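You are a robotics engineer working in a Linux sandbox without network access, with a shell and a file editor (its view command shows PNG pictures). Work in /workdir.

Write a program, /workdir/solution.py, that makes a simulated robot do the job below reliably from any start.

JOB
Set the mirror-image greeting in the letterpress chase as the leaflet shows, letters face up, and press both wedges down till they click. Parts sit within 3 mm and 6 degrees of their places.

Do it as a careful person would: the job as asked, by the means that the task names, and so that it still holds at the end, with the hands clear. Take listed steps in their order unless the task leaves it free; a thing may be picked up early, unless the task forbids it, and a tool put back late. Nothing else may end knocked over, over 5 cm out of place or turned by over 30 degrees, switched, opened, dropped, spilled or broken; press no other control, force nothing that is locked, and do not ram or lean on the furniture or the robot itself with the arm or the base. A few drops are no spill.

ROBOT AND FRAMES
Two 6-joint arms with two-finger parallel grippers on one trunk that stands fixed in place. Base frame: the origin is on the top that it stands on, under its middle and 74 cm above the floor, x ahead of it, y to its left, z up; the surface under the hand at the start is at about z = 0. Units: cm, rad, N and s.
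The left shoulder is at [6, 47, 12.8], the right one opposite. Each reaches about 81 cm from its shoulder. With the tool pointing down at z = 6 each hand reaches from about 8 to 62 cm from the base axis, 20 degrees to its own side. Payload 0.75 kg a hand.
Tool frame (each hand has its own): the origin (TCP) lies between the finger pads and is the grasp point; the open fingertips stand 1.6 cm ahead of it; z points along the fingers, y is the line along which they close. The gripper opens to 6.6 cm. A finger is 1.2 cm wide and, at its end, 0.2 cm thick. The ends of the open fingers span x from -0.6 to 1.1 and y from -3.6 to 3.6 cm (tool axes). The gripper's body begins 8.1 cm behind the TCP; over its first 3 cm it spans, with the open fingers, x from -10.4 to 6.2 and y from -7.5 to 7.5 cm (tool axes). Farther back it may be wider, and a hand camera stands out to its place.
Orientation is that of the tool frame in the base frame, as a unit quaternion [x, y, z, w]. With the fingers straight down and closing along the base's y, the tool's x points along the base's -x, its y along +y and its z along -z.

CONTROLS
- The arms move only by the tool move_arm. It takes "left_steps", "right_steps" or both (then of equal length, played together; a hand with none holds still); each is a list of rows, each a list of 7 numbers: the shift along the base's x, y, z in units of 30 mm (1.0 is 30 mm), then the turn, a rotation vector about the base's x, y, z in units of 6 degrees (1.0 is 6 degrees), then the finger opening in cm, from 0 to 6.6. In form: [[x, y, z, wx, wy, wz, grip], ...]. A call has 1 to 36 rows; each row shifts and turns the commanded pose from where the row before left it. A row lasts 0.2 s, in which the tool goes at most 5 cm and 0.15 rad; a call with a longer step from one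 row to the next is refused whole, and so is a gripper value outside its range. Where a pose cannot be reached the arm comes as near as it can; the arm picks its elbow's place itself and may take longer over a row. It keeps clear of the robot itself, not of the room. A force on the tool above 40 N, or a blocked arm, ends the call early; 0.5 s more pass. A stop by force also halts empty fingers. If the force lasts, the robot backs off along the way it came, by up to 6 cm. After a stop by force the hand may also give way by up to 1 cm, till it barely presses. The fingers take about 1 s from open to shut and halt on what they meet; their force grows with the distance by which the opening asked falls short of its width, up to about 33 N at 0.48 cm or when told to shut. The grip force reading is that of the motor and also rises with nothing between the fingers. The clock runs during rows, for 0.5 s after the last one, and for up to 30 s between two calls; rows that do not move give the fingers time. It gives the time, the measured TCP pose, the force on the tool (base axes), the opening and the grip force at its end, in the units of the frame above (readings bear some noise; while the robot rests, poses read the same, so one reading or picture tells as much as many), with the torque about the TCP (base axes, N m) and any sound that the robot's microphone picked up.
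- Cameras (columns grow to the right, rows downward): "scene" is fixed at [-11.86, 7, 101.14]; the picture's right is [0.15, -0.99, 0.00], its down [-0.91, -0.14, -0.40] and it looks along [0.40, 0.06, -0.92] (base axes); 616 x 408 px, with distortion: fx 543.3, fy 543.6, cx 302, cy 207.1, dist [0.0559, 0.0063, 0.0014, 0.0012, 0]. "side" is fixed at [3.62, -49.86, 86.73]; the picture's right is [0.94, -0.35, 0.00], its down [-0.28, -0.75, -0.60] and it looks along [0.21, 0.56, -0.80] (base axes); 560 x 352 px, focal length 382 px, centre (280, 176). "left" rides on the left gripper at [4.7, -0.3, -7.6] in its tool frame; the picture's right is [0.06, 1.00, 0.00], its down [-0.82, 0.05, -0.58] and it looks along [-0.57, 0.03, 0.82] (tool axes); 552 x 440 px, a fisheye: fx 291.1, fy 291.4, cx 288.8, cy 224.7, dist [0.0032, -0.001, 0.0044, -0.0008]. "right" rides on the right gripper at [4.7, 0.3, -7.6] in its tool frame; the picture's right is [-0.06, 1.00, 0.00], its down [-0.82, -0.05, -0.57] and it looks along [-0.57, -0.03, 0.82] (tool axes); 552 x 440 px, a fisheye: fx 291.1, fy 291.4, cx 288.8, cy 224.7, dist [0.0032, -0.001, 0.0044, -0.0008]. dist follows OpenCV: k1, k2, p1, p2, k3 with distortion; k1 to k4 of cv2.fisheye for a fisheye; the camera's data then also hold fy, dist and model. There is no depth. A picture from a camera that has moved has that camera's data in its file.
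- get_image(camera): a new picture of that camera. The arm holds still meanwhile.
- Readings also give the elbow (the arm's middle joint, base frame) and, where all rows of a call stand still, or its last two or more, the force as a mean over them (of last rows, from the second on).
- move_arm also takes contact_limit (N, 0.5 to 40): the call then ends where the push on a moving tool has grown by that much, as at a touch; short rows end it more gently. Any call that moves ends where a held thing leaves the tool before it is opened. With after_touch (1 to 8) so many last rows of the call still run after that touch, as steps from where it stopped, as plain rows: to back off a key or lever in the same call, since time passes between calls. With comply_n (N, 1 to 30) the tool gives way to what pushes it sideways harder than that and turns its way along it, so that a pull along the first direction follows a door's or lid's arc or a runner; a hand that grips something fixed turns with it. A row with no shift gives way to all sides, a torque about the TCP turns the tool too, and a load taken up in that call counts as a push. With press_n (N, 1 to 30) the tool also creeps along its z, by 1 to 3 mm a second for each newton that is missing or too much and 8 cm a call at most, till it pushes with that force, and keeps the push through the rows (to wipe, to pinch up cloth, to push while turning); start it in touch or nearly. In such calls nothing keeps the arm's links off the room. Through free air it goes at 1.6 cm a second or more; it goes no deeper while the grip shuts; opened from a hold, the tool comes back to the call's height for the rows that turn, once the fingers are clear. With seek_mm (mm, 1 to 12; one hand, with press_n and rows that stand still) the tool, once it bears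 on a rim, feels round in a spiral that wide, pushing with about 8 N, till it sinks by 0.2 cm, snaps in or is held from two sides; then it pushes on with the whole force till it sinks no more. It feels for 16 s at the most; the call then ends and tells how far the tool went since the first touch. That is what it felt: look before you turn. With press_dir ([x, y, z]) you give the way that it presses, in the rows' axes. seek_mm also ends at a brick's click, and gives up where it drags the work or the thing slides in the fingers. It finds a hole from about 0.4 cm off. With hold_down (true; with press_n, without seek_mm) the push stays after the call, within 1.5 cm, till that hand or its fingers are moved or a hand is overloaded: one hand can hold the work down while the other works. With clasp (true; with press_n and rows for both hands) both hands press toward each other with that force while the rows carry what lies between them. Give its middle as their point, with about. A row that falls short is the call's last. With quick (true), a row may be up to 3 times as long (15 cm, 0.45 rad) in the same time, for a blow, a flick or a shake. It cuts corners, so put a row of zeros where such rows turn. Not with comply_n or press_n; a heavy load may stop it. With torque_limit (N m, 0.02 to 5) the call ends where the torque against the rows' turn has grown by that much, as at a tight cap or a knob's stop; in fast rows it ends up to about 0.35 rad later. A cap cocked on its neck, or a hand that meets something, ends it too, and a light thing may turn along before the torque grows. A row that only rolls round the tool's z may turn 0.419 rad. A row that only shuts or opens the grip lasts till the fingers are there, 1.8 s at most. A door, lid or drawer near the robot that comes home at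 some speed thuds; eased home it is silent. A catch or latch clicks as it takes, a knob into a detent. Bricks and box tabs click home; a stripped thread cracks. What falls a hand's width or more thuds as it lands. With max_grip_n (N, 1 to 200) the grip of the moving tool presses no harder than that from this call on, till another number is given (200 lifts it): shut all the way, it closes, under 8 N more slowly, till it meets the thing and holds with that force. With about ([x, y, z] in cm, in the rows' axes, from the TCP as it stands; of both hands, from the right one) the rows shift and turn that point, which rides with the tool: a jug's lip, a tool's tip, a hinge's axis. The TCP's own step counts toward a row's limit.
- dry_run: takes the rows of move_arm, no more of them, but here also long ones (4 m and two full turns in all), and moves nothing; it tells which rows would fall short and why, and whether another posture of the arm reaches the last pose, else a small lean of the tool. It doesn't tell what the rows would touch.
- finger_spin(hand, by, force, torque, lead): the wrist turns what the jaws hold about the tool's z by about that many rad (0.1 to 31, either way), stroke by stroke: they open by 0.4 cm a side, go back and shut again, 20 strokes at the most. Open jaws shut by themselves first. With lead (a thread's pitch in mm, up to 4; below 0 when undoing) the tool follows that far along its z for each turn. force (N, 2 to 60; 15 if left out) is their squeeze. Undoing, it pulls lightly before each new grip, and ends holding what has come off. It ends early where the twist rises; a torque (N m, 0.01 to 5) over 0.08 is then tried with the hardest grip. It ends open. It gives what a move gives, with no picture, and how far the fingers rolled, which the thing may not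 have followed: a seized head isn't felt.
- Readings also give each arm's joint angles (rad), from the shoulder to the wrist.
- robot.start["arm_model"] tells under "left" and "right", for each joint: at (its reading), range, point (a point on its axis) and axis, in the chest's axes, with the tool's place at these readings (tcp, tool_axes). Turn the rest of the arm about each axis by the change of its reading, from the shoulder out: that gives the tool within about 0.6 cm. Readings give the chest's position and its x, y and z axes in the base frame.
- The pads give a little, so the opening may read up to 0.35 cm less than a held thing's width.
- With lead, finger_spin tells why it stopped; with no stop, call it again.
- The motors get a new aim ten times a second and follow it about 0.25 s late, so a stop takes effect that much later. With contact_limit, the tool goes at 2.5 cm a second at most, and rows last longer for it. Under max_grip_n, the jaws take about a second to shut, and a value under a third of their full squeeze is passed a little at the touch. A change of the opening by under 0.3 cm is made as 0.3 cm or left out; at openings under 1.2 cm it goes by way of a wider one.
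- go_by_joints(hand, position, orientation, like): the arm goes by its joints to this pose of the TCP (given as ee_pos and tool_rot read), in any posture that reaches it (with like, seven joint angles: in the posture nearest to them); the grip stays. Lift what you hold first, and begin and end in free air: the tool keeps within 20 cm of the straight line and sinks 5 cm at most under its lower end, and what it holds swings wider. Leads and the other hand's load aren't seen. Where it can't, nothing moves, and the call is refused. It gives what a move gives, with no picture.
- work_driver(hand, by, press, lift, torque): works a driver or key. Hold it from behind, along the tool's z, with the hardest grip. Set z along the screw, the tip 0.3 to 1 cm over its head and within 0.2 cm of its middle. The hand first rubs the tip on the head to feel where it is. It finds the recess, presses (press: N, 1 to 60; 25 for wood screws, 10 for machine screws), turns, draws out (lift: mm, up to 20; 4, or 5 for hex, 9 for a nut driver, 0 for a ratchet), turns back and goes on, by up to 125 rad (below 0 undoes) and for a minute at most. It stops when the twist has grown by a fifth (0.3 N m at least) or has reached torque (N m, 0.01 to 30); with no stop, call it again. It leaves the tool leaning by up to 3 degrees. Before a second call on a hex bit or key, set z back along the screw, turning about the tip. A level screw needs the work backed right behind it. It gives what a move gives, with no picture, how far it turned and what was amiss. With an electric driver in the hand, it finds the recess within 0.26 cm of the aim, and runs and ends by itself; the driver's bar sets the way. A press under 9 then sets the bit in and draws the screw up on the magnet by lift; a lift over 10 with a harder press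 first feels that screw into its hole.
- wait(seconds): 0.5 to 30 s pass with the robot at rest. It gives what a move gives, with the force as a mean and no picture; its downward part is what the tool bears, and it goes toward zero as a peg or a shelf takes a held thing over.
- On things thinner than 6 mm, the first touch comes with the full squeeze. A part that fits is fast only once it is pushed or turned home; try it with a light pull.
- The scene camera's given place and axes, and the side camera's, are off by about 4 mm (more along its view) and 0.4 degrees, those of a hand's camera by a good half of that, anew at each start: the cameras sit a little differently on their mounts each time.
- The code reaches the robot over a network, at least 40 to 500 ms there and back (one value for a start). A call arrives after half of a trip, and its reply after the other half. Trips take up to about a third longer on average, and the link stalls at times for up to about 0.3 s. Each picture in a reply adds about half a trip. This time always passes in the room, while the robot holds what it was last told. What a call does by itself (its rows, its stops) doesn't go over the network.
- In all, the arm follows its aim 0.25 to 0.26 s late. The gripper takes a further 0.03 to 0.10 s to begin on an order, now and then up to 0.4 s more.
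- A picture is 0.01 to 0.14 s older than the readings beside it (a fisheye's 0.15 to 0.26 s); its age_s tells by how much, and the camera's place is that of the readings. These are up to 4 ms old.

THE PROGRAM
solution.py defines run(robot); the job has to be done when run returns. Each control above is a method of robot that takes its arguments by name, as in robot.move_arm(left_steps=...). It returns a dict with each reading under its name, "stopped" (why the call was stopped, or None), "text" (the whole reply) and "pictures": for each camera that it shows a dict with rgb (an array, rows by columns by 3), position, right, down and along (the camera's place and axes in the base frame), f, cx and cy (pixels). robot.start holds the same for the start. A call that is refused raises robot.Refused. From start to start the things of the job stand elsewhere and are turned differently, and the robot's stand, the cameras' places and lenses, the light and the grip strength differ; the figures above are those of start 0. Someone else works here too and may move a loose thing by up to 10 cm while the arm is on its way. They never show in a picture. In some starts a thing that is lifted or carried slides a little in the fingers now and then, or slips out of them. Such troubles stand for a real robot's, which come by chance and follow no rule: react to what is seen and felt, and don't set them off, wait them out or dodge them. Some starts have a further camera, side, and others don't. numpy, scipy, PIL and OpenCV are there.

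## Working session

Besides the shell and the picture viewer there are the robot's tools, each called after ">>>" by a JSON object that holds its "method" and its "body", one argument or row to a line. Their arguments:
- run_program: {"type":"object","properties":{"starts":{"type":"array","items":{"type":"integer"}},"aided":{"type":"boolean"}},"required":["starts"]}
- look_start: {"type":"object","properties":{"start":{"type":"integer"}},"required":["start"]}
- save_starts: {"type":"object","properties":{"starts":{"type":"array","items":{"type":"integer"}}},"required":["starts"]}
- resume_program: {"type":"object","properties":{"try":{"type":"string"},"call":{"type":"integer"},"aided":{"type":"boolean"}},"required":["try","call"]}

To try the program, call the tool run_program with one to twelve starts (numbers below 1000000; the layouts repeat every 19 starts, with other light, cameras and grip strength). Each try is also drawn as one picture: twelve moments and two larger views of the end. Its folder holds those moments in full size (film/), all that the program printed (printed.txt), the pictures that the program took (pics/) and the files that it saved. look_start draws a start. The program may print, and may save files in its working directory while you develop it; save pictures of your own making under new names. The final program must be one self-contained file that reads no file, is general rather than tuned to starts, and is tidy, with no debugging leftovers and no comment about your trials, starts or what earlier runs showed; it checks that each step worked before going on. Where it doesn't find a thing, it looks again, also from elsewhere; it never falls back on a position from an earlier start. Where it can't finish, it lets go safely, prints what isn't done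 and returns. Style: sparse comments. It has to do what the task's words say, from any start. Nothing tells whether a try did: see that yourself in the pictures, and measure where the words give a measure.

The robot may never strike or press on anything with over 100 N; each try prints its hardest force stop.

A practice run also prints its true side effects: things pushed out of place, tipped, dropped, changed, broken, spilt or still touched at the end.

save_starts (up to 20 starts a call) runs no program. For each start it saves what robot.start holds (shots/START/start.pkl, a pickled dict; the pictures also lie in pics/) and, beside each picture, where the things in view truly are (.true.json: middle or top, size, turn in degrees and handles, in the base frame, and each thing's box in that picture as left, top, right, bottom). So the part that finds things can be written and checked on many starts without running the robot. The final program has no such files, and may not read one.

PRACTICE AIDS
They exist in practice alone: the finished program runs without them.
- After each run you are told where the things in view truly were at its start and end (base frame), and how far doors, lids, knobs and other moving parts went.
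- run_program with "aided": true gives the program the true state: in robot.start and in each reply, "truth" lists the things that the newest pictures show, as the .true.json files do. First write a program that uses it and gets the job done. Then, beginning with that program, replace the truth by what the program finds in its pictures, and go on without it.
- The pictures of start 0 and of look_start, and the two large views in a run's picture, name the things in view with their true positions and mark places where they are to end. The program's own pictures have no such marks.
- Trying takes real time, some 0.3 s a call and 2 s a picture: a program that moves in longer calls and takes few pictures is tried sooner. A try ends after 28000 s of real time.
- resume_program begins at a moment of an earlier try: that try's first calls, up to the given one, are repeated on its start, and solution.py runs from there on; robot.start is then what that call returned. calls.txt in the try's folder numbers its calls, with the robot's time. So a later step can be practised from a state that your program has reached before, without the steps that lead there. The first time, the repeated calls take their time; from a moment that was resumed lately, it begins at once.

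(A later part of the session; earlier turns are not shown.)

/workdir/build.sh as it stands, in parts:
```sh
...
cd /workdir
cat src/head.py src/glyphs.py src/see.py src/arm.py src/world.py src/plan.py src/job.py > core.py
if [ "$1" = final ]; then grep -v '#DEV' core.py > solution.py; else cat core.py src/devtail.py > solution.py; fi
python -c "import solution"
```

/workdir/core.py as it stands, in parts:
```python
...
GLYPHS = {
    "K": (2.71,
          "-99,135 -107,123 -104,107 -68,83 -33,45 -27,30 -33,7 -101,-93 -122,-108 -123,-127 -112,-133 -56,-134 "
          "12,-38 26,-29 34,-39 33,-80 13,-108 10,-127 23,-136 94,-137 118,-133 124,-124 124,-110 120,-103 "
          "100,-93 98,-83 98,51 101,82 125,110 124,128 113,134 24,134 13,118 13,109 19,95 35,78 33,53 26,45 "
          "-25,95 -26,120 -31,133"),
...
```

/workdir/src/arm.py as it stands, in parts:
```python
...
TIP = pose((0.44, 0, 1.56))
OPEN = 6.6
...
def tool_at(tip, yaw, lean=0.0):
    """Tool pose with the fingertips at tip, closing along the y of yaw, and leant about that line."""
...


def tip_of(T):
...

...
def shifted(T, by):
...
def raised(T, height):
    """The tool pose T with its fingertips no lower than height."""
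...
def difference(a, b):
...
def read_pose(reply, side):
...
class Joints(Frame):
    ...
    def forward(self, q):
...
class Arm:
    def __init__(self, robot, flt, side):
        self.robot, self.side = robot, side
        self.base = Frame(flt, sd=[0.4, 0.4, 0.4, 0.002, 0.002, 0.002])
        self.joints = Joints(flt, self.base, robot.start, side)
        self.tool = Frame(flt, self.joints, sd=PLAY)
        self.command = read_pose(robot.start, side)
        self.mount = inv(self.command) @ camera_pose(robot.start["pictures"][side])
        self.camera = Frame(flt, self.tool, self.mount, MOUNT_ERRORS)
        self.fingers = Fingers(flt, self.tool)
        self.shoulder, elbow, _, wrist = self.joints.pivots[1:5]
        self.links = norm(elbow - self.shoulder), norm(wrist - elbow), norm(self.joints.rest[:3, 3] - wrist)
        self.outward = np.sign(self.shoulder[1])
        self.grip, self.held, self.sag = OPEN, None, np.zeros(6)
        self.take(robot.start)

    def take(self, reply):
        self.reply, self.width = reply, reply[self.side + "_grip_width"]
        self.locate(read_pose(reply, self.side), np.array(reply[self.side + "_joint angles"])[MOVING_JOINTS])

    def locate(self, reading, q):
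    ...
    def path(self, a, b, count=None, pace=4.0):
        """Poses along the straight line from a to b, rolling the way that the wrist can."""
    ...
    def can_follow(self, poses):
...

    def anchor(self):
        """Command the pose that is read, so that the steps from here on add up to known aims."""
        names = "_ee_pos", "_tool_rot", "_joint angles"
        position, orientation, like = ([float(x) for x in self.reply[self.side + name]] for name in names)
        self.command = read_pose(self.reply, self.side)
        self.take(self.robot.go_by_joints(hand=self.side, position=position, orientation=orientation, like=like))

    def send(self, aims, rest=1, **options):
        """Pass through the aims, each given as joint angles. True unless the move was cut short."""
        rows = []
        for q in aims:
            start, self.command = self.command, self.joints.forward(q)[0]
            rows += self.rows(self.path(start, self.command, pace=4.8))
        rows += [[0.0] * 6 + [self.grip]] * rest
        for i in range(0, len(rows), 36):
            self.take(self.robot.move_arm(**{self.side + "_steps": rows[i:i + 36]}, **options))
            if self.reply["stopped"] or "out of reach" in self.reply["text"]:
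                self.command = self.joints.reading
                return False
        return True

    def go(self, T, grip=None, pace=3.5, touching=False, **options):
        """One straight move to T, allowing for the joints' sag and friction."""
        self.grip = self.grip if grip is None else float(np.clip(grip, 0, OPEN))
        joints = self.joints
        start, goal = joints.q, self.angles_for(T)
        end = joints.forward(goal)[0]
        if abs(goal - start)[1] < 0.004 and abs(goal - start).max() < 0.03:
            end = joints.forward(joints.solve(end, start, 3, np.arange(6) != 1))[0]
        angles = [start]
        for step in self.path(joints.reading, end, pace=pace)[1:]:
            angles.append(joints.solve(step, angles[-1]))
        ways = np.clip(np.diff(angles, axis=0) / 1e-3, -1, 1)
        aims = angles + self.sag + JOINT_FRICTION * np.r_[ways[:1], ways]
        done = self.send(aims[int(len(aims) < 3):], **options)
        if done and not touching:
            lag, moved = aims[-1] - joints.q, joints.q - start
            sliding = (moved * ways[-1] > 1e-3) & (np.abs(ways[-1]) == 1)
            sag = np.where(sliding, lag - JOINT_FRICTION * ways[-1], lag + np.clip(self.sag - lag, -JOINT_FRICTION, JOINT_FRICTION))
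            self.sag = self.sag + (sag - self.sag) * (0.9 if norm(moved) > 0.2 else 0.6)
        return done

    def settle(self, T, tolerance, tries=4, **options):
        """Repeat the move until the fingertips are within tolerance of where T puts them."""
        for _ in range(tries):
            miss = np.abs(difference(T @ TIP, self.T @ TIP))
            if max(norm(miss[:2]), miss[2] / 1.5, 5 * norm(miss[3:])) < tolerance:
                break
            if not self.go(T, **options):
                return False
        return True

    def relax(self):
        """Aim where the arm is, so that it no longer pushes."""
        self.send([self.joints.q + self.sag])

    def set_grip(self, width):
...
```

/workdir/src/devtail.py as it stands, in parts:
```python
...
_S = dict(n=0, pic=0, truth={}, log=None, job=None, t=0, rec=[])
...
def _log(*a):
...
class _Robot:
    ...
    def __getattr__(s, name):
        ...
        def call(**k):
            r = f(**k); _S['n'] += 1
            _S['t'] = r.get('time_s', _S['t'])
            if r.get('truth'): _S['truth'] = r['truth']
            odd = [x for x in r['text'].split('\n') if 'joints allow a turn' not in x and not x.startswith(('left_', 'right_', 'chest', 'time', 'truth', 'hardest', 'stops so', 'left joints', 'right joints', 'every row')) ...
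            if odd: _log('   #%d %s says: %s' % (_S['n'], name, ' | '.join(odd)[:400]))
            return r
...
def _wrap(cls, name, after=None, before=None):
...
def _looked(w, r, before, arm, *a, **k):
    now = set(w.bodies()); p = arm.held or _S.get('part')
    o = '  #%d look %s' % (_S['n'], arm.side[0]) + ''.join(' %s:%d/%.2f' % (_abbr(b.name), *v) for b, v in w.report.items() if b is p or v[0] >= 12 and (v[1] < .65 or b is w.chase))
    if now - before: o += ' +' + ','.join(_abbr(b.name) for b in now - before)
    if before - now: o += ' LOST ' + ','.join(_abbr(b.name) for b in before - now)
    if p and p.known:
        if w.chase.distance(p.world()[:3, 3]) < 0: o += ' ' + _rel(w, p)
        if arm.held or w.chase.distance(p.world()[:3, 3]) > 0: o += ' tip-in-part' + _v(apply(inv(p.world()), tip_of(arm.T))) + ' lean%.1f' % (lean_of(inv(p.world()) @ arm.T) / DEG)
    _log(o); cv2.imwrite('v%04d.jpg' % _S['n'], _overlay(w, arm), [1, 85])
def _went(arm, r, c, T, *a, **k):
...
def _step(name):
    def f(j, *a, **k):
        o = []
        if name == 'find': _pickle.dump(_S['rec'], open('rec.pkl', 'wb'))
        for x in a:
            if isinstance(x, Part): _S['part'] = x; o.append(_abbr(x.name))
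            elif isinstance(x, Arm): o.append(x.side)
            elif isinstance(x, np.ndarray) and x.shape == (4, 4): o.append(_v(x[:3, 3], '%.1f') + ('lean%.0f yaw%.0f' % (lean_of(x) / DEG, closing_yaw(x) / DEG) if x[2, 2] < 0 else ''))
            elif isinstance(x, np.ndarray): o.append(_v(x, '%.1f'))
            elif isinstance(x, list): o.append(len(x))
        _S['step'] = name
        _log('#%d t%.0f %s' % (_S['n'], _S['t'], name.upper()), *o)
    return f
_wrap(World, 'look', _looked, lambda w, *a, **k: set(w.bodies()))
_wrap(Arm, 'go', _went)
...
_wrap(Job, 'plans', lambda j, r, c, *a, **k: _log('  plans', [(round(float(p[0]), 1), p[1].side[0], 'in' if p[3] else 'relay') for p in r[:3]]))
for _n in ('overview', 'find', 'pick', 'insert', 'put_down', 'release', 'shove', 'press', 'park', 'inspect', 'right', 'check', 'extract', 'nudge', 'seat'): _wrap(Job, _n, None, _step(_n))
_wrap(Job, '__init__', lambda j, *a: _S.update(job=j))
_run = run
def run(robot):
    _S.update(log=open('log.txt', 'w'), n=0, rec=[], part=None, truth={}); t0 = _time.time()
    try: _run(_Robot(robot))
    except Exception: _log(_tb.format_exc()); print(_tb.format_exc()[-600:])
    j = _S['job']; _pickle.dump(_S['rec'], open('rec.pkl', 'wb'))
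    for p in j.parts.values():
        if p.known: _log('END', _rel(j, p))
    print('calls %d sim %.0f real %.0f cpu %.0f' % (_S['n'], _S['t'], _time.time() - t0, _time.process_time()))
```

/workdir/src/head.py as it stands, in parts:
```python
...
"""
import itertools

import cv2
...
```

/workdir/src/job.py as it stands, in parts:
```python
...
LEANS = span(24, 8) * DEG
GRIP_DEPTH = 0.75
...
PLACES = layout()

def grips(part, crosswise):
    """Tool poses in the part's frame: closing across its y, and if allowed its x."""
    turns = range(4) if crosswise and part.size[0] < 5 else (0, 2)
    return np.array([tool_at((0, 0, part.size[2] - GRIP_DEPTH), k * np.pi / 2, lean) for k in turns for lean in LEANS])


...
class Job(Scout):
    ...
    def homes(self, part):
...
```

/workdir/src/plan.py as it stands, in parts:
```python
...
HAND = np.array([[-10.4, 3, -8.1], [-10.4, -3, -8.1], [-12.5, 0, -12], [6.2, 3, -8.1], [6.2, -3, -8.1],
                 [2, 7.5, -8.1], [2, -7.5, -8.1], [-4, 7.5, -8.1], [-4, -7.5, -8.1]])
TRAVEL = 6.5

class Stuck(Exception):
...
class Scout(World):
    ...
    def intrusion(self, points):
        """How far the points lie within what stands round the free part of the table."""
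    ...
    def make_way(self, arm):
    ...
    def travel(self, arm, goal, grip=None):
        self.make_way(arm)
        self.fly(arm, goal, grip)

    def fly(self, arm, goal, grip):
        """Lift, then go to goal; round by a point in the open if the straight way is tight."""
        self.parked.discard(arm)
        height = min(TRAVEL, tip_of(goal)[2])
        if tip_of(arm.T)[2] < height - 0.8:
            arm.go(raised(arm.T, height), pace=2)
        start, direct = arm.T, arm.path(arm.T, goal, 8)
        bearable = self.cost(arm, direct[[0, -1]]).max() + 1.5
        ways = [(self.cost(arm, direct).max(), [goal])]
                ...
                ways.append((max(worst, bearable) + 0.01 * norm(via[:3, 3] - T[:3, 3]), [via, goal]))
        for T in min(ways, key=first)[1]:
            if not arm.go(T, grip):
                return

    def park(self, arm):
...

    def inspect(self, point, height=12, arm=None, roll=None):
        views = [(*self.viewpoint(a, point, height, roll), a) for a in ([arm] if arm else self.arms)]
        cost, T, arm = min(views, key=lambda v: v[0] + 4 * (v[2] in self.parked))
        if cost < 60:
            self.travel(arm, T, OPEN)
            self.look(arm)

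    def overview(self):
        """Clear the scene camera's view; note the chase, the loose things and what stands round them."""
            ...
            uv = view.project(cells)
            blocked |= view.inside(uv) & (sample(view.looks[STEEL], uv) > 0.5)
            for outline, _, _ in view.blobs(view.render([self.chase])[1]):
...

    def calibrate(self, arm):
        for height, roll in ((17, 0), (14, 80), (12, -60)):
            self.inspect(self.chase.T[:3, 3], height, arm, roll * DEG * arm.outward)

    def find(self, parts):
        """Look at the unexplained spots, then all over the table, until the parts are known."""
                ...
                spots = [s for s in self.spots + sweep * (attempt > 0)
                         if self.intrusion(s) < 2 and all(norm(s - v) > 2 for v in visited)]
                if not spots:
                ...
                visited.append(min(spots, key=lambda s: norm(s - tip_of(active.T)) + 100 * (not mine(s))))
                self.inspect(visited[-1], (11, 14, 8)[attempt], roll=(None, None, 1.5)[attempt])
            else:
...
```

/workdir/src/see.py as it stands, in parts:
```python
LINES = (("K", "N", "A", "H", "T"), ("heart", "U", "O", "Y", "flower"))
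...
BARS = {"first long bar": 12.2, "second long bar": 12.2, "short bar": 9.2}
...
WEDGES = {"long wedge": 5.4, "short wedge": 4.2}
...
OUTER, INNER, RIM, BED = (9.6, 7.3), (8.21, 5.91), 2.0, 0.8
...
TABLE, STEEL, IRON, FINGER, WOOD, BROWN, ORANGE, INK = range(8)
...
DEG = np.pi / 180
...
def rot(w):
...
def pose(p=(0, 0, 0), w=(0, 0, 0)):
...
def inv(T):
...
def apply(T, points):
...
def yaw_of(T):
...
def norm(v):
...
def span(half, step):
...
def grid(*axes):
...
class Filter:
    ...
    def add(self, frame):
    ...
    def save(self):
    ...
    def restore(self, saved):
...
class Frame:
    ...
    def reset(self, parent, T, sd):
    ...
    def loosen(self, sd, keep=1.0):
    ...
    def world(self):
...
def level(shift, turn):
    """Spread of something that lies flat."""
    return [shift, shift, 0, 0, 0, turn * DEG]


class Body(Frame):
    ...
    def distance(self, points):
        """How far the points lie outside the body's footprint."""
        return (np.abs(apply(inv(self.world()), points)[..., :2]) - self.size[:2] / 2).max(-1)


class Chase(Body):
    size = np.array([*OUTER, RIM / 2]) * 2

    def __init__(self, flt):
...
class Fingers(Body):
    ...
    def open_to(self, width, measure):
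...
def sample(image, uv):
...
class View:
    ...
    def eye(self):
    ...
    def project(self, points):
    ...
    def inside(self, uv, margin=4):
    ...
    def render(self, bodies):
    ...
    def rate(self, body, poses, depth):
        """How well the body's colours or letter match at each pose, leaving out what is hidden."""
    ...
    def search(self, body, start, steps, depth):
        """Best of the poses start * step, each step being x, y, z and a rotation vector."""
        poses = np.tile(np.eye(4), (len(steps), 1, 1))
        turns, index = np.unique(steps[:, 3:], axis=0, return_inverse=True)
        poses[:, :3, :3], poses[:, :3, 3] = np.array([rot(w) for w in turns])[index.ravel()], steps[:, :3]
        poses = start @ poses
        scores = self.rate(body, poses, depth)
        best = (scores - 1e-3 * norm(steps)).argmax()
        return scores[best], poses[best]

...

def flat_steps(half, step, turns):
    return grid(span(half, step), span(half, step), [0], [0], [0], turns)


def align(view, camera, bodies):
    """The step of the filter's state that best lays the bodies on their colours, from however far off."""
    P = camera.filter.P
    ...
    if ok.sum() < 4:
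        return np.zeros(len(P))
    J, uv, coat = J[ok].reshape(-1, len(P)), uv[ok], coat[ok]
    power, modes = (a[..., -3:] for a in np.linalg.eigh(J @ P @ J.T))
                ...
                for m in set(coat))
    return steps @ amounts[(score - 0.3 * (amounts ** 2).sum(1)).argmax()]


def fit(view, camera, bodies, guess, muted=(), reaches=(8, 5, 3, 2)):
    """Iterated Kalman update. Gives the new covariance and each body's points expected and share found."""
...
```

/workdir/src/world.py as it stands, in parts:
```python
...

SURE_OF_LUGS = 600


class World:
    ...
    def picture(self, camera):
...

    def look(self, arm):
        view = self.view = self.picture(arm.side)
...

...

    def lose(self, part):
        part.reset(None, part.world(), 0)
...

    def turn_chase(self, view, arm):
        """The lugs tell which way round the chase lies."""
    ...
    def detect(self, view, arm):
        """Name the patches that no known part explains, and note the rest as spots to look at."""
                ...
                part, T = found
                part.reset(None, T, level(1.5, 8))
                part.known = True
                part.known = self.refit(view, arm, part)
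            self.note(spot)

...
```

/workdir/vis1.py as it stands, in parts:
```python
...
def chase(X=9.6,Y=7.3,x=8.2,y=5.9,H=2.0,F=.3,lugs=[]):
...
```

```bash
cd /workdir && cp -r src src_v1 && python - <<'E'
s=open('src/arm.py').read()
a=s.index("    def anchor(self"); b=s.index("    def go(self")
s=s[:a]+'''    def anchor(self):
        """Command the pose that is read, so that the steps from here on add up to known aims."""
        names = "_ee_pos", "_tool_rot", "_joint angles"
        position, orientation, like = ([float(x) for x in self.reply[self.side + name]] for name in names)
        self.command = read_pose(self.reply, self.side)
        with contextlib.suppress(self.robot.Refused):
            self.take(self.robot.go_by_joints(hand=self.side, position=position, orientation=orientation, like=like))

    def send(self, aims, rest=1, **options):
        """Pass through the aims, each given as joint angles. True unless the move was cut short."""
        rows = []
        for q in aims:
            start, self.command = self.command, self.joints.forward(q)[0]
            rows += self.rows(self.path(start, self.command, pace=4.8))
        rows += [[0.0] * 6 + [self.grip]] * rest
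        for i in range(0, len(rows), 36):
            self.take(self.robot.move_arm(**{self.side + "_steps": rows[i:i + 36]}, **options))
            done = not self.reply["stopped"] and "out of reach" not in self.reply["text"]
            if not done or "press_n" in options:
                self.anchor()
                break
        return done

'''+s[b:]
s=s.replace('''        self.reply, self.width = reply, reply[self.side + "_grip_width"]
''','''        self.reply, self.width = reply, reply[self.side + "_grip_width"]
        self.clicks += bool(re.search("heard:.*(snap|click)", reply.get("text", "")))
''').replace("self.grip, self.held, self.sag = OPEN, None, np.zeros(6)","self.grip, self.held, self.sag, self.clicks = OPEN, None, np.zeros(6), 0")
a=s.index("    def settle(self"); b=s.index("    def relax(self")
s=s[:a]+'''    def miss(self, T):
        off = np.abs(difference(T @ TIP, self.T @ TIP))
        return max(norm(off[:2]), off[2] / 1.5, 5 * norm(off[3:]))

    def settle(self, T, tolerance, tries=3):
        """Repeat the move until the fingertips are within tolerance of where T puts them; false if kept from it."""
        for _ in range(tries):
            if self.miss(T) > tolerance and not self.go(T, pace=1.3):
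                return False
        return self.miss(T) < tolerance + 0.25

'''+s[b:]
open('src/arm.py','w').write(s)
s=open('src/head.py').read()
s=s.replace("import itertools\n","import contextlib\nimport itertools\nimport re\n")
open('src/head.py','w').write(s)

s=open('src/world.py').read()
a=s.index("    def look(self"); b=s.index("    def lose(self")
s=s[:a]+'''    def look(self, arm, *wanted):
        """Bring all that shows up to date, and search for the wanted bodies if they have moved. True if they show."""
        view = self.view = self.picture(arm.side)
        arm.locate(view.T @ inv(arm.mount), arm.joints.q)
        view.T = arm.camera.world()
        arm.fingers.open_to(arm.width, arm.held is None and arm.width > 1)
        for body in self.bodies():
            body.loosen(self.drift(body) * view.inside(view.project(body.world()[:3, 3]), -40))
        self.track(view, arm)
        for body in wanted:
            if body.known and self.report[body][1] < 0.7:
                self.recover(view, arm, body)
        if self.seen(self.chase) and self.lug_votes < SURE_OF_LUGS:
            self.turn_chase(view, arm)
        self.detect(view, arm)
        return all(map(self.seen, wanted))

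    def drift(self, body):
        if body.parent not in (None, self.chase):
            return np.array([0.04, 0.02, 0.04, 0.5 * DEG, 1 * DEG, 0.5 * DEG])
        return level(0.03, 0.1) if body is self.chase else level(0.03, 0.5)

    def track(self, view, arm):
        """Fit from where things are expected, and from where their colours suggest; leave out what fits ill."""
        bodies, saved = self.bodies() + [arm.fingers], self.filter.save()
        fits = []
        for guess in [0] + align(view, arm.camera, bodies):
            P, self.report = fit(view, arm.camera, bodies, guess)
            doubtful = [b for b in self.bodies() if self.doubt(b)]
            if doubtful:
                self.filter.restore(saved)
                P, self.report = fit(view, arm.camera, bodies, guess, doubtful)
            found = sum(count * share for count, share in self.report.values())
            fits.append((found * (0.95 if fits else 1), P, self.report, self.filter.save()))
            self.filter.restore(saved)
        _, self.filter.P, self.report, saved = max(fits, key=first)
        self.filter.restore(saved)

    def seen(self, body):
        expected, share = self.report.get(body, (0, 0))
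        return body.known and expected >= 10 and share >= 0.55

    def doubt(self, body):
        return self.report[body][0] >= 10 and not self.seen(body)

    def refit(self, view, arm, body, T, sd):
        """Fit one body afresh from the pose T, and keep that if more of its edges are found than before."""
        saved, before = self.filter.save(), (self.filter.P.copy(), self.report)
        best = self.report.get(body, (0, 0))[1] + 0.05 if body.known else 0
        body.reset(body.parent, inv(body.parent.world()) @ T if body.parent else T, sd)
        body.known = True
        bodies = self.bodies() + [arm.fingers]
        muted = [b for b in bodies if b is not body and b.parent is not body]
        self.filter.P, self.report = fit(view, arm.camera, bodies, 0, muted, (6, 4, 2))
        if self.seen(body) and self.report[body][1] > best:
            return True
        self.filter.restore(saved)
        self.filter.P, self.report = before
        return False

    def recover(self, view, arm, body):
        """Search round a body that does not show well where it was thought to be."""
        T = body.world()
        depth = view.render([b for b in self.bodies() if body not in (b, b.parent)] + [arm.fingers])[0]
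        if body is self.chase:
            searches, sd = [flat_steps(12, 1, span(40, 5) * DEG), flat_steps(1, 0.25, span(5, 1) * DEG)], level(0.5, 2)
        elif body is arm.held:
            pivot = inv(T) @ arm.T @ TIP
            slides = poses_of(grid(span(0.9, 0.15), [0], span(0.6, 0.15), [0], span(24, 4) * DEG, [0]))
            searches, sd = [pivot @ slides @ inv(pivot)], IN_HAND
        else:
            searches, sd = [flat_steps(1.2, 0.15, span(24, 4) * DEG)], level(0.3, 5)
        if self.refit(view, arm, body, T, sd) and self.report[body][1] > 0.7:
            return
        for steps in searches:
            score, T = view.search(body, T, steps, depth)
        if score > 0.5:
            self.refit(view, arm, body, T, sd)

'''+s[b:]
s=s.replace("SURE_OF_LUGS = 600\n","SURE_OF_LUGS = 600\nIN_HAND = [0.2, 0.08, 0.2, 2 * DEG, 4 * DEG, 2 * DEG]\n")
s=s.replace('''                part.reset(None, T, level(1.5, 8))
                part.known = True
                part.known = self.refit(view, arm, part)
''','''                self.refit(view, arm, part, T, level(1.5, 8))
''')
open('src/world.py','w').write(s)

s=open('src/see.py').read()
s=s.replace("    return [shift, shift, 0, 0, 0, turn * DEG]","    return np.array([shift, shift, 0, 0, 0, turn * DEG])")
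s=s.replace('''        """Best of the poses start * step, each step being x, y, z and a rotation vector."""
        poses = np.tile(np.eye(4), (len(steps), 1, 1))
        turns, index = np.unique(steps[:, 3:], axis=0, return_inverse=True)
        poses[:, :3, :3], poses[:, :3, 3] = np.array([rot(w) for w in turns])[index.ravel()], steps[:, :3]
        poses = start @ poses
        scores = self.rate(body, poses, depth)
        best = (scores - 1e-3 * norm(steps)).argmax()
''','''        """Score and pose of the best among the poses start * step."""
        poses = start @ steps
        scores = self.rate(body, poses, depth)
        best = (scores - 1e-3 * norm(norm(steps - np.eye(4)))).argmax()
''')
s=s.replace('''def flat_steps(half, step, turns):
    return grid(span(half, step), span(half, step), [0], [0], [0], turns)
''','''def poses_of(steps):
    """Poses from rows of a shift and a rotation vector."""
    poses = np.tile(np.eye(4), (len(steps), 1, 1))
    poses[:, :3, :3], poses[:, :3, 3] = Rotation.from_rotvec(steps[:, 3:]).as_matrix(), steps[:, :3]
    return poses


def flat_steps(half, step, turns):
    return poses_of(grid(span(half, step), span(half, step), [0], [0], [0], turns))
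''')
s=s.replace('''    """The step of the filter's state that best lays the bodies on their colours, from however far off."""''','''    """The step of the filter's state that best lays the bodies on their colours, if it is a long one."""''')
s=s.replace("        return np.zeros(len(P))\n    J, uv, coat","        return []\n    J, uv, coat")
s=s.replace("    return steps @ amounts[(score - 0.3 * (amounts ** 2).sum(1)).argmax()]","""    best = (score - 0.3 * (amounts ** 2).sum(1)).argmax()
    return [steps @ amounts[best]] if norm(moved[best] - uv).mean() > 4 else []""")
s=s.replace('''        return (np.abs(apply(inv(self.world()), points)[..., :2]) - self.size[:2] / 2).max(-1)
''','''        return (np.abs(apply(inv(self.world()), points)[..., :2]) - self.size[:2] / 2).max(-1)

    def clearance(self, points):
        local = apply(inv(self.world()), points)
        return np.min([(local @ planes[:, :3].T + planes[:, 3]).max(-1) for planes, *_ in self.solids], axis=0)
''')
open('src/see.py','w').write(s)

s=open('src/plan.py').read()
s=s.replace("[2, 7.5, -8.1], [2, -7.5, -8.1], [-4, 7.5, -8.1], [-4, -7.5, -8.1]])","[2, 7.5, -8.1], [2, -7.5, -8.1], [-4, 7.5, -8.1], [-4, -7.5, -8.1], [0, 0, 1.6]])")
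s=s.replace("TRAVEL = 6.5","TRAVEL = 6.2")
s=s.replace("        self.fly(arm, goal, grip)\n","        return self.fly(arm, goal, grip)\n")
s=s.replace('''        for T in min(ways, key=first)[1]:
            if not arm.go(T, grip):
                return
''','''        return all(arm.go(T, grip) for T in min(ways, key=first)[1])
''')
s=s.replace("    def inspect(self, point, height=12, arm=None, roll=None):","    def inspect(self, point, *wanted, height=12, arm=None, roll=None):")
s=s.replace('''        if cost < 60:
            self.travel(arm, T, OPEN)
            self.look(arm)
''','''        if cost > 60:
            return False
        self.travel(arm, T, None if arm.held else OPEN)
        return self.look(arm, *wanted)
''')
s=s.replace("self.inspect(self.chase.T[:3, 3], height, arm, roll * DEG * arm.outward)","self.inspect(self.chase.T[:3, 3], self.chase, height=height, arm=arm, roll=roll * DEG * arm.outward)")
s=s.replace("self.inspect(visited[-1], (11, 14, 8)[attempt], roll","self.inspect(visited[-1], height=(11, 14, 8)[attempt], roll")
s=s.replace("if self.intrusion(s) < 2 and","if self.intrusion(s) < 1 and")
s=s.replace("blocked |= view.inside(uv) & (sample(view.looks[STEEL], uv) > 0.5)","blocked |= view.inside(uv) & ((sample(view.looks[STEEL], uv) > 0.5) | (sample(view.warmth, uv) < -0.25))")
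open('src/plan.py','w').write(s)

s=open('src/job.py').read()
head=s[:s.index("def grips(part")]
open('src/job.py','w').write(head+'''def homes(part):
    return np.array([PLACES[part.name] @ pose(w=Z * a) for a in np.arange(0, 6, part.period)])


def offset(part, T):
    """Shift and turn of a pose in the chase from the part's place."""
    return min((difference(T, home) for home in homes(part)), key=lambda d: norm(d[3:]))


def grips(part, any_way):
    """Tool poses in the part's frame: closing across its y, and if allowed its x or off its middle."""
    turns = range(4) if any_way and part.size[0] < 5 else (0, 2)
    spots = (-3.5, 0, 3.5) if any_way and part.name in BARS else (0,)
    return np.array([tool_at((x, 0, part.size[2] - GRIP_DEPTH), k * np.pi / 2, lean)
                     for x in spots for k in turns for lean in LEANS])


def gripped_width(part, grip):
    return part.size[np.abs(grip[..., :3, 1]).argmax(-1)]


def lean_of(T):
    return np.arccos(np.clip(-T[..., 2, 2], -1, 1))


class Job(Scout):
    def __init__(self, robot):
        super().__init__(robot)
        self.clicked, self.failed = set(), []

    def run(self):
        for arm in self.arms:
            arm.anchor()
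        self.overview()
        for arm in self.arms[::-1]:
            self.calibrate(arm)
        self.find(list(self.parts.values()))
        self.finish()

    def finish(self):
        for _ in range(45):
            todo = [self.parts[name] for name in PLACES if not self.in_place(self.parts[name])]
            loose = [self.parts[name] for name in WEDGES if name not in self.clicked]
            if todo:
                self.set(todo[0])
            elif loose:
                self.press(loose[0])
            else:
                break
        self.inspect(self.chase.T[:3, 3])
        for arm in self.arms:
            self.park(arm)

    def in_place(self, part):
        if not part.known or part.parent is not self.chase:
            return False
        off = np.abs(offset(part, part.T))
        return off[:2].max() < 0.25 and off[2] < 0.4 and norm(off[3:]) < 4 * DEG

    def set(self, part):
        """One step towards the part's place."""
        self.find([part])
        off = offset(part, part.T)
        if part.parent is self.chase and part.name not in WEDGES and norm(off[:3]) < 1.8 and norm(off[3:]) < 20 * DEG:
            self.shove(part, -X if off[0] > -off[1] else Y)
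        else:
            self.move(part)
        if part.parent is self.chase and not self.seen(part):
            self.confirm(part)

    def confirm(self, part):
        if not any(self.inspect(part.world()[:3, 3], self.chase, part, height=h, roll=r) for h, r in ((9, None), (8, 1.5))):
            self.lose(part)

    # ---- choosing how

    def grip_costs(self, arm, T, options):
        """Cost of holding a part at each of the poses T in each of the ways."""
        tools = T[..., None, :, :] @ options
        cost = np.maximum(self.cost(arm, tools), self.cost(arm, raised(tools, TRAVEL))) + 6 * lean_of(options) ** 2
        for other, tool in self.failed:
            near = (norm(tip_of(tools) - tip_of(tool)) < 2) & (norm(norm(tools[..., :3, :3] - tool[:3, :3])) < 0.3)
            cost += 15 * near * (other is arm)
        return cost

    def crowding(self, part, options, spread=2.0):
        tools = part.world() @ options @ TIP
        reach = gripped_width(part, options)[:, None] / 2
        fingers = np.array([tools[:, :3, 3] + s * (reach + out + 0.42 * up) * tools[:, :3, 1] + side * tools[:, :3, 0]
                            - up * tools[:, :3, 2] for s, out, up, side in grid((1, -1), (0.2, spread / 2), (0, 1), (-0.6, 0.6))])
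        gap = np.min([b.clearance(fingers).min(0) for b in self.bodies() if b is not part], axis=0)
        return 40 * np.clip(0.1 - gap, 0, 1)

    def free_poses(self, part):
        points = grid(np.arange(15, 50, 3), np.arange(-24, 28, 3), [0])
        room = np.min([b.distance(points) for b in self.bodies() if b is not part]
                      + [norm(points - s) - 2 for s in self.spots] + [-self.intrusion(points) - 2], axis=0)
        points = points[room > min(part.size[:2].max() / 2 + 2.8, room.max() - 0.5)]
        return np.array([pose(p, Z * a) for p in points for a in np.arange(0, 360, 30) * DEG])

    def plans(self, part):
        """Ways to take the part to its place, or else to a spot on the table from where that is easier."""
        straight, any_way, places = grips(part, False), grips(part, True), homes(part)
        plans, into = [], {}
        for arm in self.arms:
            into[arm] = self.grip_costs(arm, self.chase.T @ places, straight)
            total = into[arm] + self.grip_costs(arm, part.world(), straight) + self.crowding(part, straight)
            plans += [(c + (arm in self.parked), arm, straight[j], self.chase, places[i])
                      for (i, j), c in np.ndenumerate(total)]
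        if min(map(first, plans)) > 8:
            stops = self.free_poses(part)
            onward = np.min([(self.grip_costs(a, stops, straight) + into[a].min(0)).min(1) for a in self.arms], 0)
            for arm in self.arms:
                total = (self.grip_costs(arm, stops, any_way) + onward[:, None] + 7 + np.abs(tip_of(any_way)[:, 0])
                         + self.grip_costs(arm, part.world(), any_way) + self.crowding(part, any_way))
                plans += [(total[i, j], arm, any_way[j], None, stops[i]) for j, i in enumerate(total.argmin(0))]
        return sorted(plans, key=first)

    def move(self, part):
        for _ in range(12):
            cost, arm, grip, parent, goal = self.plans(part)[0]
            ends = part.world() @ grip, (parent.T @ goal if parent else goal) @ grip
            self.make_way(arm)
            beyond = [end for end in ends if not arm.can_follow([raised(end, TRAVEL), end])]
            if not beyond:
                break
            self.failed += [(arm, end) for end in beyond]
        if beyond or cost > 1e3:
            raise Stuck("cannot reach the " + part.name)
        if self.pick(arm, part, grip):
            done = self.insert(arm, part, goal) if parent else self.put_down(arm, part, goal)
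            if not done and self.holds(arm):
                self.failed.append((arm, ends[1]))
                self.abandon(arm)

    # ---- handling

    def pick(self, arm, part, grip):
        width, planned = gripped_width(part, grip), part.world()
        spread = min((2.0, 1.4, 0.9), key=lambda s: self.crowding(part, grip[None], s)[0])
        reached = self.travel(arm, raised(planned @ grip, TRAVEL), width + spread)
        for height, tolerance in ((planned[2, 3] + part.size[2] + 1.0, spread / 6), (0, 0.15)):
            if not self.look(arm, part):
                self.confirm(part)
                return False
            change = difference(part.world(), planned)
            if norm(change[:3]) > 2 or norm(change[3:]) > 0.25:
                return False
            if not (reached and arm.settle(raised(part.world() @ grip, height), tolerance)):
                self.failed.append((arm, planned @ grip))
                return False
        arm.set_grip(0)
        if not -0.45 < arm.width - width < 0.2:
            arm.set_grip(width + spread)
            return False
        held = inv(arm.T) @ part.world()
        across = np.abs(held[1, :3]).argmax()
        held[:3, :3] = rot(np.cross(held[:3, across], Y) * np.sign(held[1, across])) @ held[:3, :3]
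        held[1, 3] = 0
        part.reset(arm.tool, held, IN_HAND)
        arm.held = part
        arm.go(raised(arm.T, TRAVEL), pace=1.5)
        return self.holds(arm) and (self.look(arm, part) or True)

    def holds(self, arm):
        """False once the part has slipped out; it is then to be looked for below."""
        part = arm.held
        if part and arm.width < part.size.min() - 0.5:
            arm.held = None
            self.lose(part)
        return arm.held is not None

    def bring(self, arm, goal, tolerance):
        """Move the held part to a pose."""
        return self.holds(arm) and arm.settle(goal @ inv(arm.held.T), tolerance) and self.holds(arm)

    def release(self, arm, parent, spread):
        part = arm.held
        T = inv(parent.T) @ part.world() if parent else part.world()
        arm.relax()
        arm.set_grip(arm.width + spread)
        arm.held = None
        rest = BED + 0.12 * (part.name in WEDGES) if parent else 0
        part.reset(parent, pose((*T[:2, 3], rest), Z * yaw_of(T)), level(0.15, 3))
        arm.go(raised(arm.T, TRAVEL), pace=1.2)
        self.look(arm, part)
        return True

    def put_down(self, arm, part, goal):
        self.travel(arm, raised(goal @ inv(part.T), TRAVEL))
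        if not self.holds(arm):
            return False
        self.look(arm, part)
        return self.bring(arm, shifted(goal, Z), 0.4) and self.bring(arm, goal, 0.15) and self.release(arm, None, 2)

    def abandon(self, arm):
        """Put the held part down wherever there is room."""
        part = arm.held
        stops = self.free_poses(part)
        for i in self.grip_costs(arm, stops, inv(part.T)[None])[:, 0].argsort()[::5][:4]:
            if not self.holds(arm) or self.put_down(arm, part, stops[i]):
                return
        raise Stuck("could not put down the " + part.name)

    def insert(self, arm, part, home):
        """Lower the part a little way off its place, and slide it up against what is there already."""
        def at(x, y, z):
            return self.chase.T @ shifted(home, (x, y, z))

        def off():
            return offset(part, inv(self.chase.T) @ part.world())

        hover, lift = 2.7, 0.3 if part.name in LINES[1] else 0.15
        if part.name in GLYPHS:
            aside, snug, spread, tolerance = (0.45, -0.4), (-0.15, 0.15), 1.5, 0.2
        elif part.name == "short bar":
            aside, snug, spread, tolerance = (1.05, -0.45), (1.05, 0.12), 0.7, 0.15
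        elif part.name in BARS:
            aside, snug, spread, tolerance = (0.45, -1.05), (-0.12, -1.05), 0.7, 0.15
        else:
            aside, snug, spread, tolerance, hover, lift = (0, 0), None, 1.2, 0.08, 2.0, 0.55
        for _ in range(4):
            goal = at(*aside, 0)
            if not (self.travel(arm, raised(goal @ inv(part.T), TRAVEL)) and self.holds(arm)):
                return False
            if not self.look(arm, self.chase, part) or norm((at(*aside, 0) - goal)[:3, 3]) > 2:
                continue
            if not self.bring(arm, at(*aside, hover), 2 * tolerance):
                continue
            self.look(arm, part)
            if not (self.bring(arm, at(*aside, hover), tolerance) and self.bring(arm, at(*aside, lift), 0.25)):
                continue
            self.jostle(part)
            for _ in range(3 if snug else 0):
                if self.holds(arm) and np.abs(off()[:3] - [*snug, lift]).max() > 0.22:
                    arm.go(at(*snug, lift) @ inv(part.T), pace=1.2, touching=True)
            if self.holds(arm):
                self.look(arm, part)
                if off()[2] < lift + 0.3 and norm(off()[3:]) < 5 * DEG:
                    return self.release(arm, self.chase, spread)
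        return False

    def jostle(self, part):
        """Allow for what a push in the chase may shift."""
        self.chase.loosen(level(0.1, 0.5))
        for other in self.parts.values():
            if other.parent is self.chase and norm((other.world() - part.world())[:3, 3]) < 8:
                other.loosen(level(0.06, 1))
        if part.parent is not self.chase:
            part.loosen(np.array(IN_HAND) / 2)

    def pusher(self, tip, yaws):
        """The hand and the pose for putting the shut fingertips at a point."""
        options = np.array([tool_at(tip, yaw, lean) for yaw in yaws for lean in LEANS])
        costs = [self.grip_costs(arm, np.eye(4), options) + (arm in self.parked) for arm in self.arms]
        i, j = np.unravel_index(np.argmin(costs), np.shape(costs))
        return self.arms[i], options[j]

    def shove(self, part, way):
        """Push the part along an axis of the chase with the flat of the shut fingers until it is home."""
        half = np.abs(PLACES[part.name][:3, :3] @ part.size) @ np.abs(way) / 2
        height = BED + part.size[2] - 0.7

        def tip(T, back):
            return apply(self.chase.T, [*(T[:3, 3] - way * (half + back))[:2], height])

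        def at(T, back):
            return shifted(tool, tip(T, back) - tip_of(tool))

        yaw = yaw_of(self.chase.T) + np.arctan2(-way[0], way[1])
        arm, tool = self.pusher(tip(part.T, 0.75), (yaw, yaw + np.pi))
        self.travel(arm, raised(tool, TRAVEL - 1), 0)
        self.look(arm, self.chase)
        if not (arm.settle(raised(at(part.T, 0.8), 3.6), 0.2) and arm.settle(at(part.T, 0.8), 0.15)):
            self.failed.append((arm, tool))
            return
        home = part.T.copy()
        home[:3, 3] += way * (way @ (PLACES[part.name] - part.T)[:3, 3])
        for _ in range(3):
            arm.go(at(home, 0.1), pace=0.5, touching=True)
            short = way @ self.chase.T[:3, :3].T @ (tip(home, 0.3) - tip_of(arm.T))
            if short < -0.05:
                break
        part.reset(self.chase, shifted(home, -way * max(short, 0)), level(0.15, 1.5))
        self.jostle(part)
        arm.go(at(home, 0.6), pace=1.2)
        arm.go(raised(at(home, 0.6), TRAVEL), pace=1.5)
        arm.set_grip(OPEN)
        self.look(arm, part)

    def press(self, part):
        def top():
            return apply(part.world(), Z * part.size[2])

        arm, tool = self.pusher(top(), yaw_of(part.world()) + np.arange(4) * np.pi / 2)
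        self.travel(arm, raised(tool, TRAVEL), 0)
        self.look(arm, self.chase)
        clicks = arm.clicks
        if arm.settle(shifted(tool, top() - tip_of(tool) + Z * 0.5), 0.2):
            for force in (16, 30):
                arm.send([], 10, press_n=force, press_dir=[0, 0, -1])
                if arm.clicks > clicks:
                    self.clicked.add(part.name)
                    break
        arm.go(raised(arm.T, TRAVEL), pace=1.2)
        if part.name in self.clicked:
            part.T = shifted(part.T, Z * (BED - part.T[2, 3]))
        else:
            self.failed.append((arm, tool))
            self.confirm(part)


def run(robot):
    try:
        Job(robot).run()
    except Stuck as why:
        print("Not done:", why)
''')

d=open('src/devtail.py').read()
d=d.replace("_wrap(World, 'look', _looked, lambda w, *a, **k: set(w.bodies()))",'''def _state(j):
    fr = j.filter.frames; idx = {id(f): i for i, f in enumerate(fr)}
    return dict(P=j.filter.P.copy(), frames=[{k: idx.get(id(v)) if k == 'parent' else np.copy(v) if isinstance(v, np.ndarray) else v for k, v in vars(f).items() if k in ('parent', 'T', 'known', 'error', 'q', 'reading')} for f in fr],
                arms=[dict(width=a.width, grip=a.grip, command=a.command, sag=a.sag, held=a.held.name if a.held else None, parked=a in j.parked) for a in j.arms], lug_votes=j.lug_votes, spots=list(j.spots), clicked=set(j.clicked), n=_S['n'])
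def _restore(j, s):
    fr = j.filter.frames; j.filter.P = s['P'].copy()
    for f, d in zip(fr, s['frames']): vars(f).update({k: (None if v is None else fr[v]) if k == 'parent' else np.copy(v) if isinstance(v, np.ndarray) else v for k, v in d.items()})
    j.parked = {a for a, d in zip(j.arms, s['arms']) if d['parked']}
    for a, d in zip(j.arms, s['arms']): a.width, a.grip, a.command, a.sag, a.held = d['width'], d['grip'], d['command'], d['sag'], j.parts.get(d['held'])
    j.lug_votes, j.spots, j.clicked = s['lug_votes'], list(s['spots']), set(s['clicked'])
def _before(w, arm, *wanted):
    _S['snap'] = dict(before=_state(w), side=arm.side, wanted=[b.name for b in wanted], step=_S.get('step'), part=getattr(_S.get('part'), 'name', None)); return set(w.bodies())
_wrap(World, 'look', _looked, _before)''')
d=d.replace("_log(o); cv2.imwrite(","_pickle.dump(dict(_S['snap'], after=_state(w), picture=_S['picture'], truth=_S['truth']), open('s%04d.pkl' % _S['n'], 'wb'))\n    _log(o + ('' if r else ' UNSEEN')); cv2.imwrite(")
d=d.replace("            if r.get('truth')","            if name == 'get_image': _S['picture'] = r['pictures'][k['camera']]\n            if r.get('truth')")
d=d.replace("        if name == 'find': _pickle.dump(_S['rec'], open('rec.pkl', 'wb'))\n","        if name in ('set', 'press'): _pickle.dump(dict(_state(j), room=j.room), open('c%04d.pkl' % _S['n'], 'wb'))\n")
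d=d.replace("('overview', 'find', 'pick'","('overview', 'set', 'confirm', 'abandon', 'lose', 'pick'")
d=d.replace("    try: _run(_Robot(robot))","    _pickle.dump(robot.start, open('start.pkl', 'wb'))\n    try: _run(_Robot(robot))")
open('src/devtail.py','w').write(d)
E
./build.sh; python b1.py 0,12 2>&1 | tail -8
```

```text
0 15  votes [274. 274. 378. 895. 895. 895. 895. 895.] {'c': array([0.51, 0.74, 0.85]), 'L': array([0.71, 0.87, 0.95]), 'f': array([0.83, 0.97, 1.  ]), 'w': array([0.69, 0.91, 1.  ]), 'b': array([0.87, 0.89, 0.94])}
02:1977 -0.06 0.13 03:2405 0.02 0.10 04:3192 0.16 0.36 05:1590 0.09 0.18 06:1223 -0.03 0.20 12:2179 0.16 0.43 13:323 0.02 0.10 47:1194 -0.28 0.46
12 16  votes [240. 485. 917. 917. 917. 917. 917. 917.] {'c': array([0.61, 0.74, 0.86]), 'L': array([0.63, 0.85, 0.94]), 'b': array([0.56, 0.88, 0.98]), 'f': array([0.87, 0.97, 1.  ]), 'w': array([0.92, 0.96, 1.  ])}
02:2337 -0.01 0.10 03:2039 0.02 0.11 04:5529 0.14 0.37 05:1481 0.16 0.24 06:864 -0.08 0.23 12:2572 0.06 0.40 13:414 0.03 0.12 47:1969 -0.16 0.36
```

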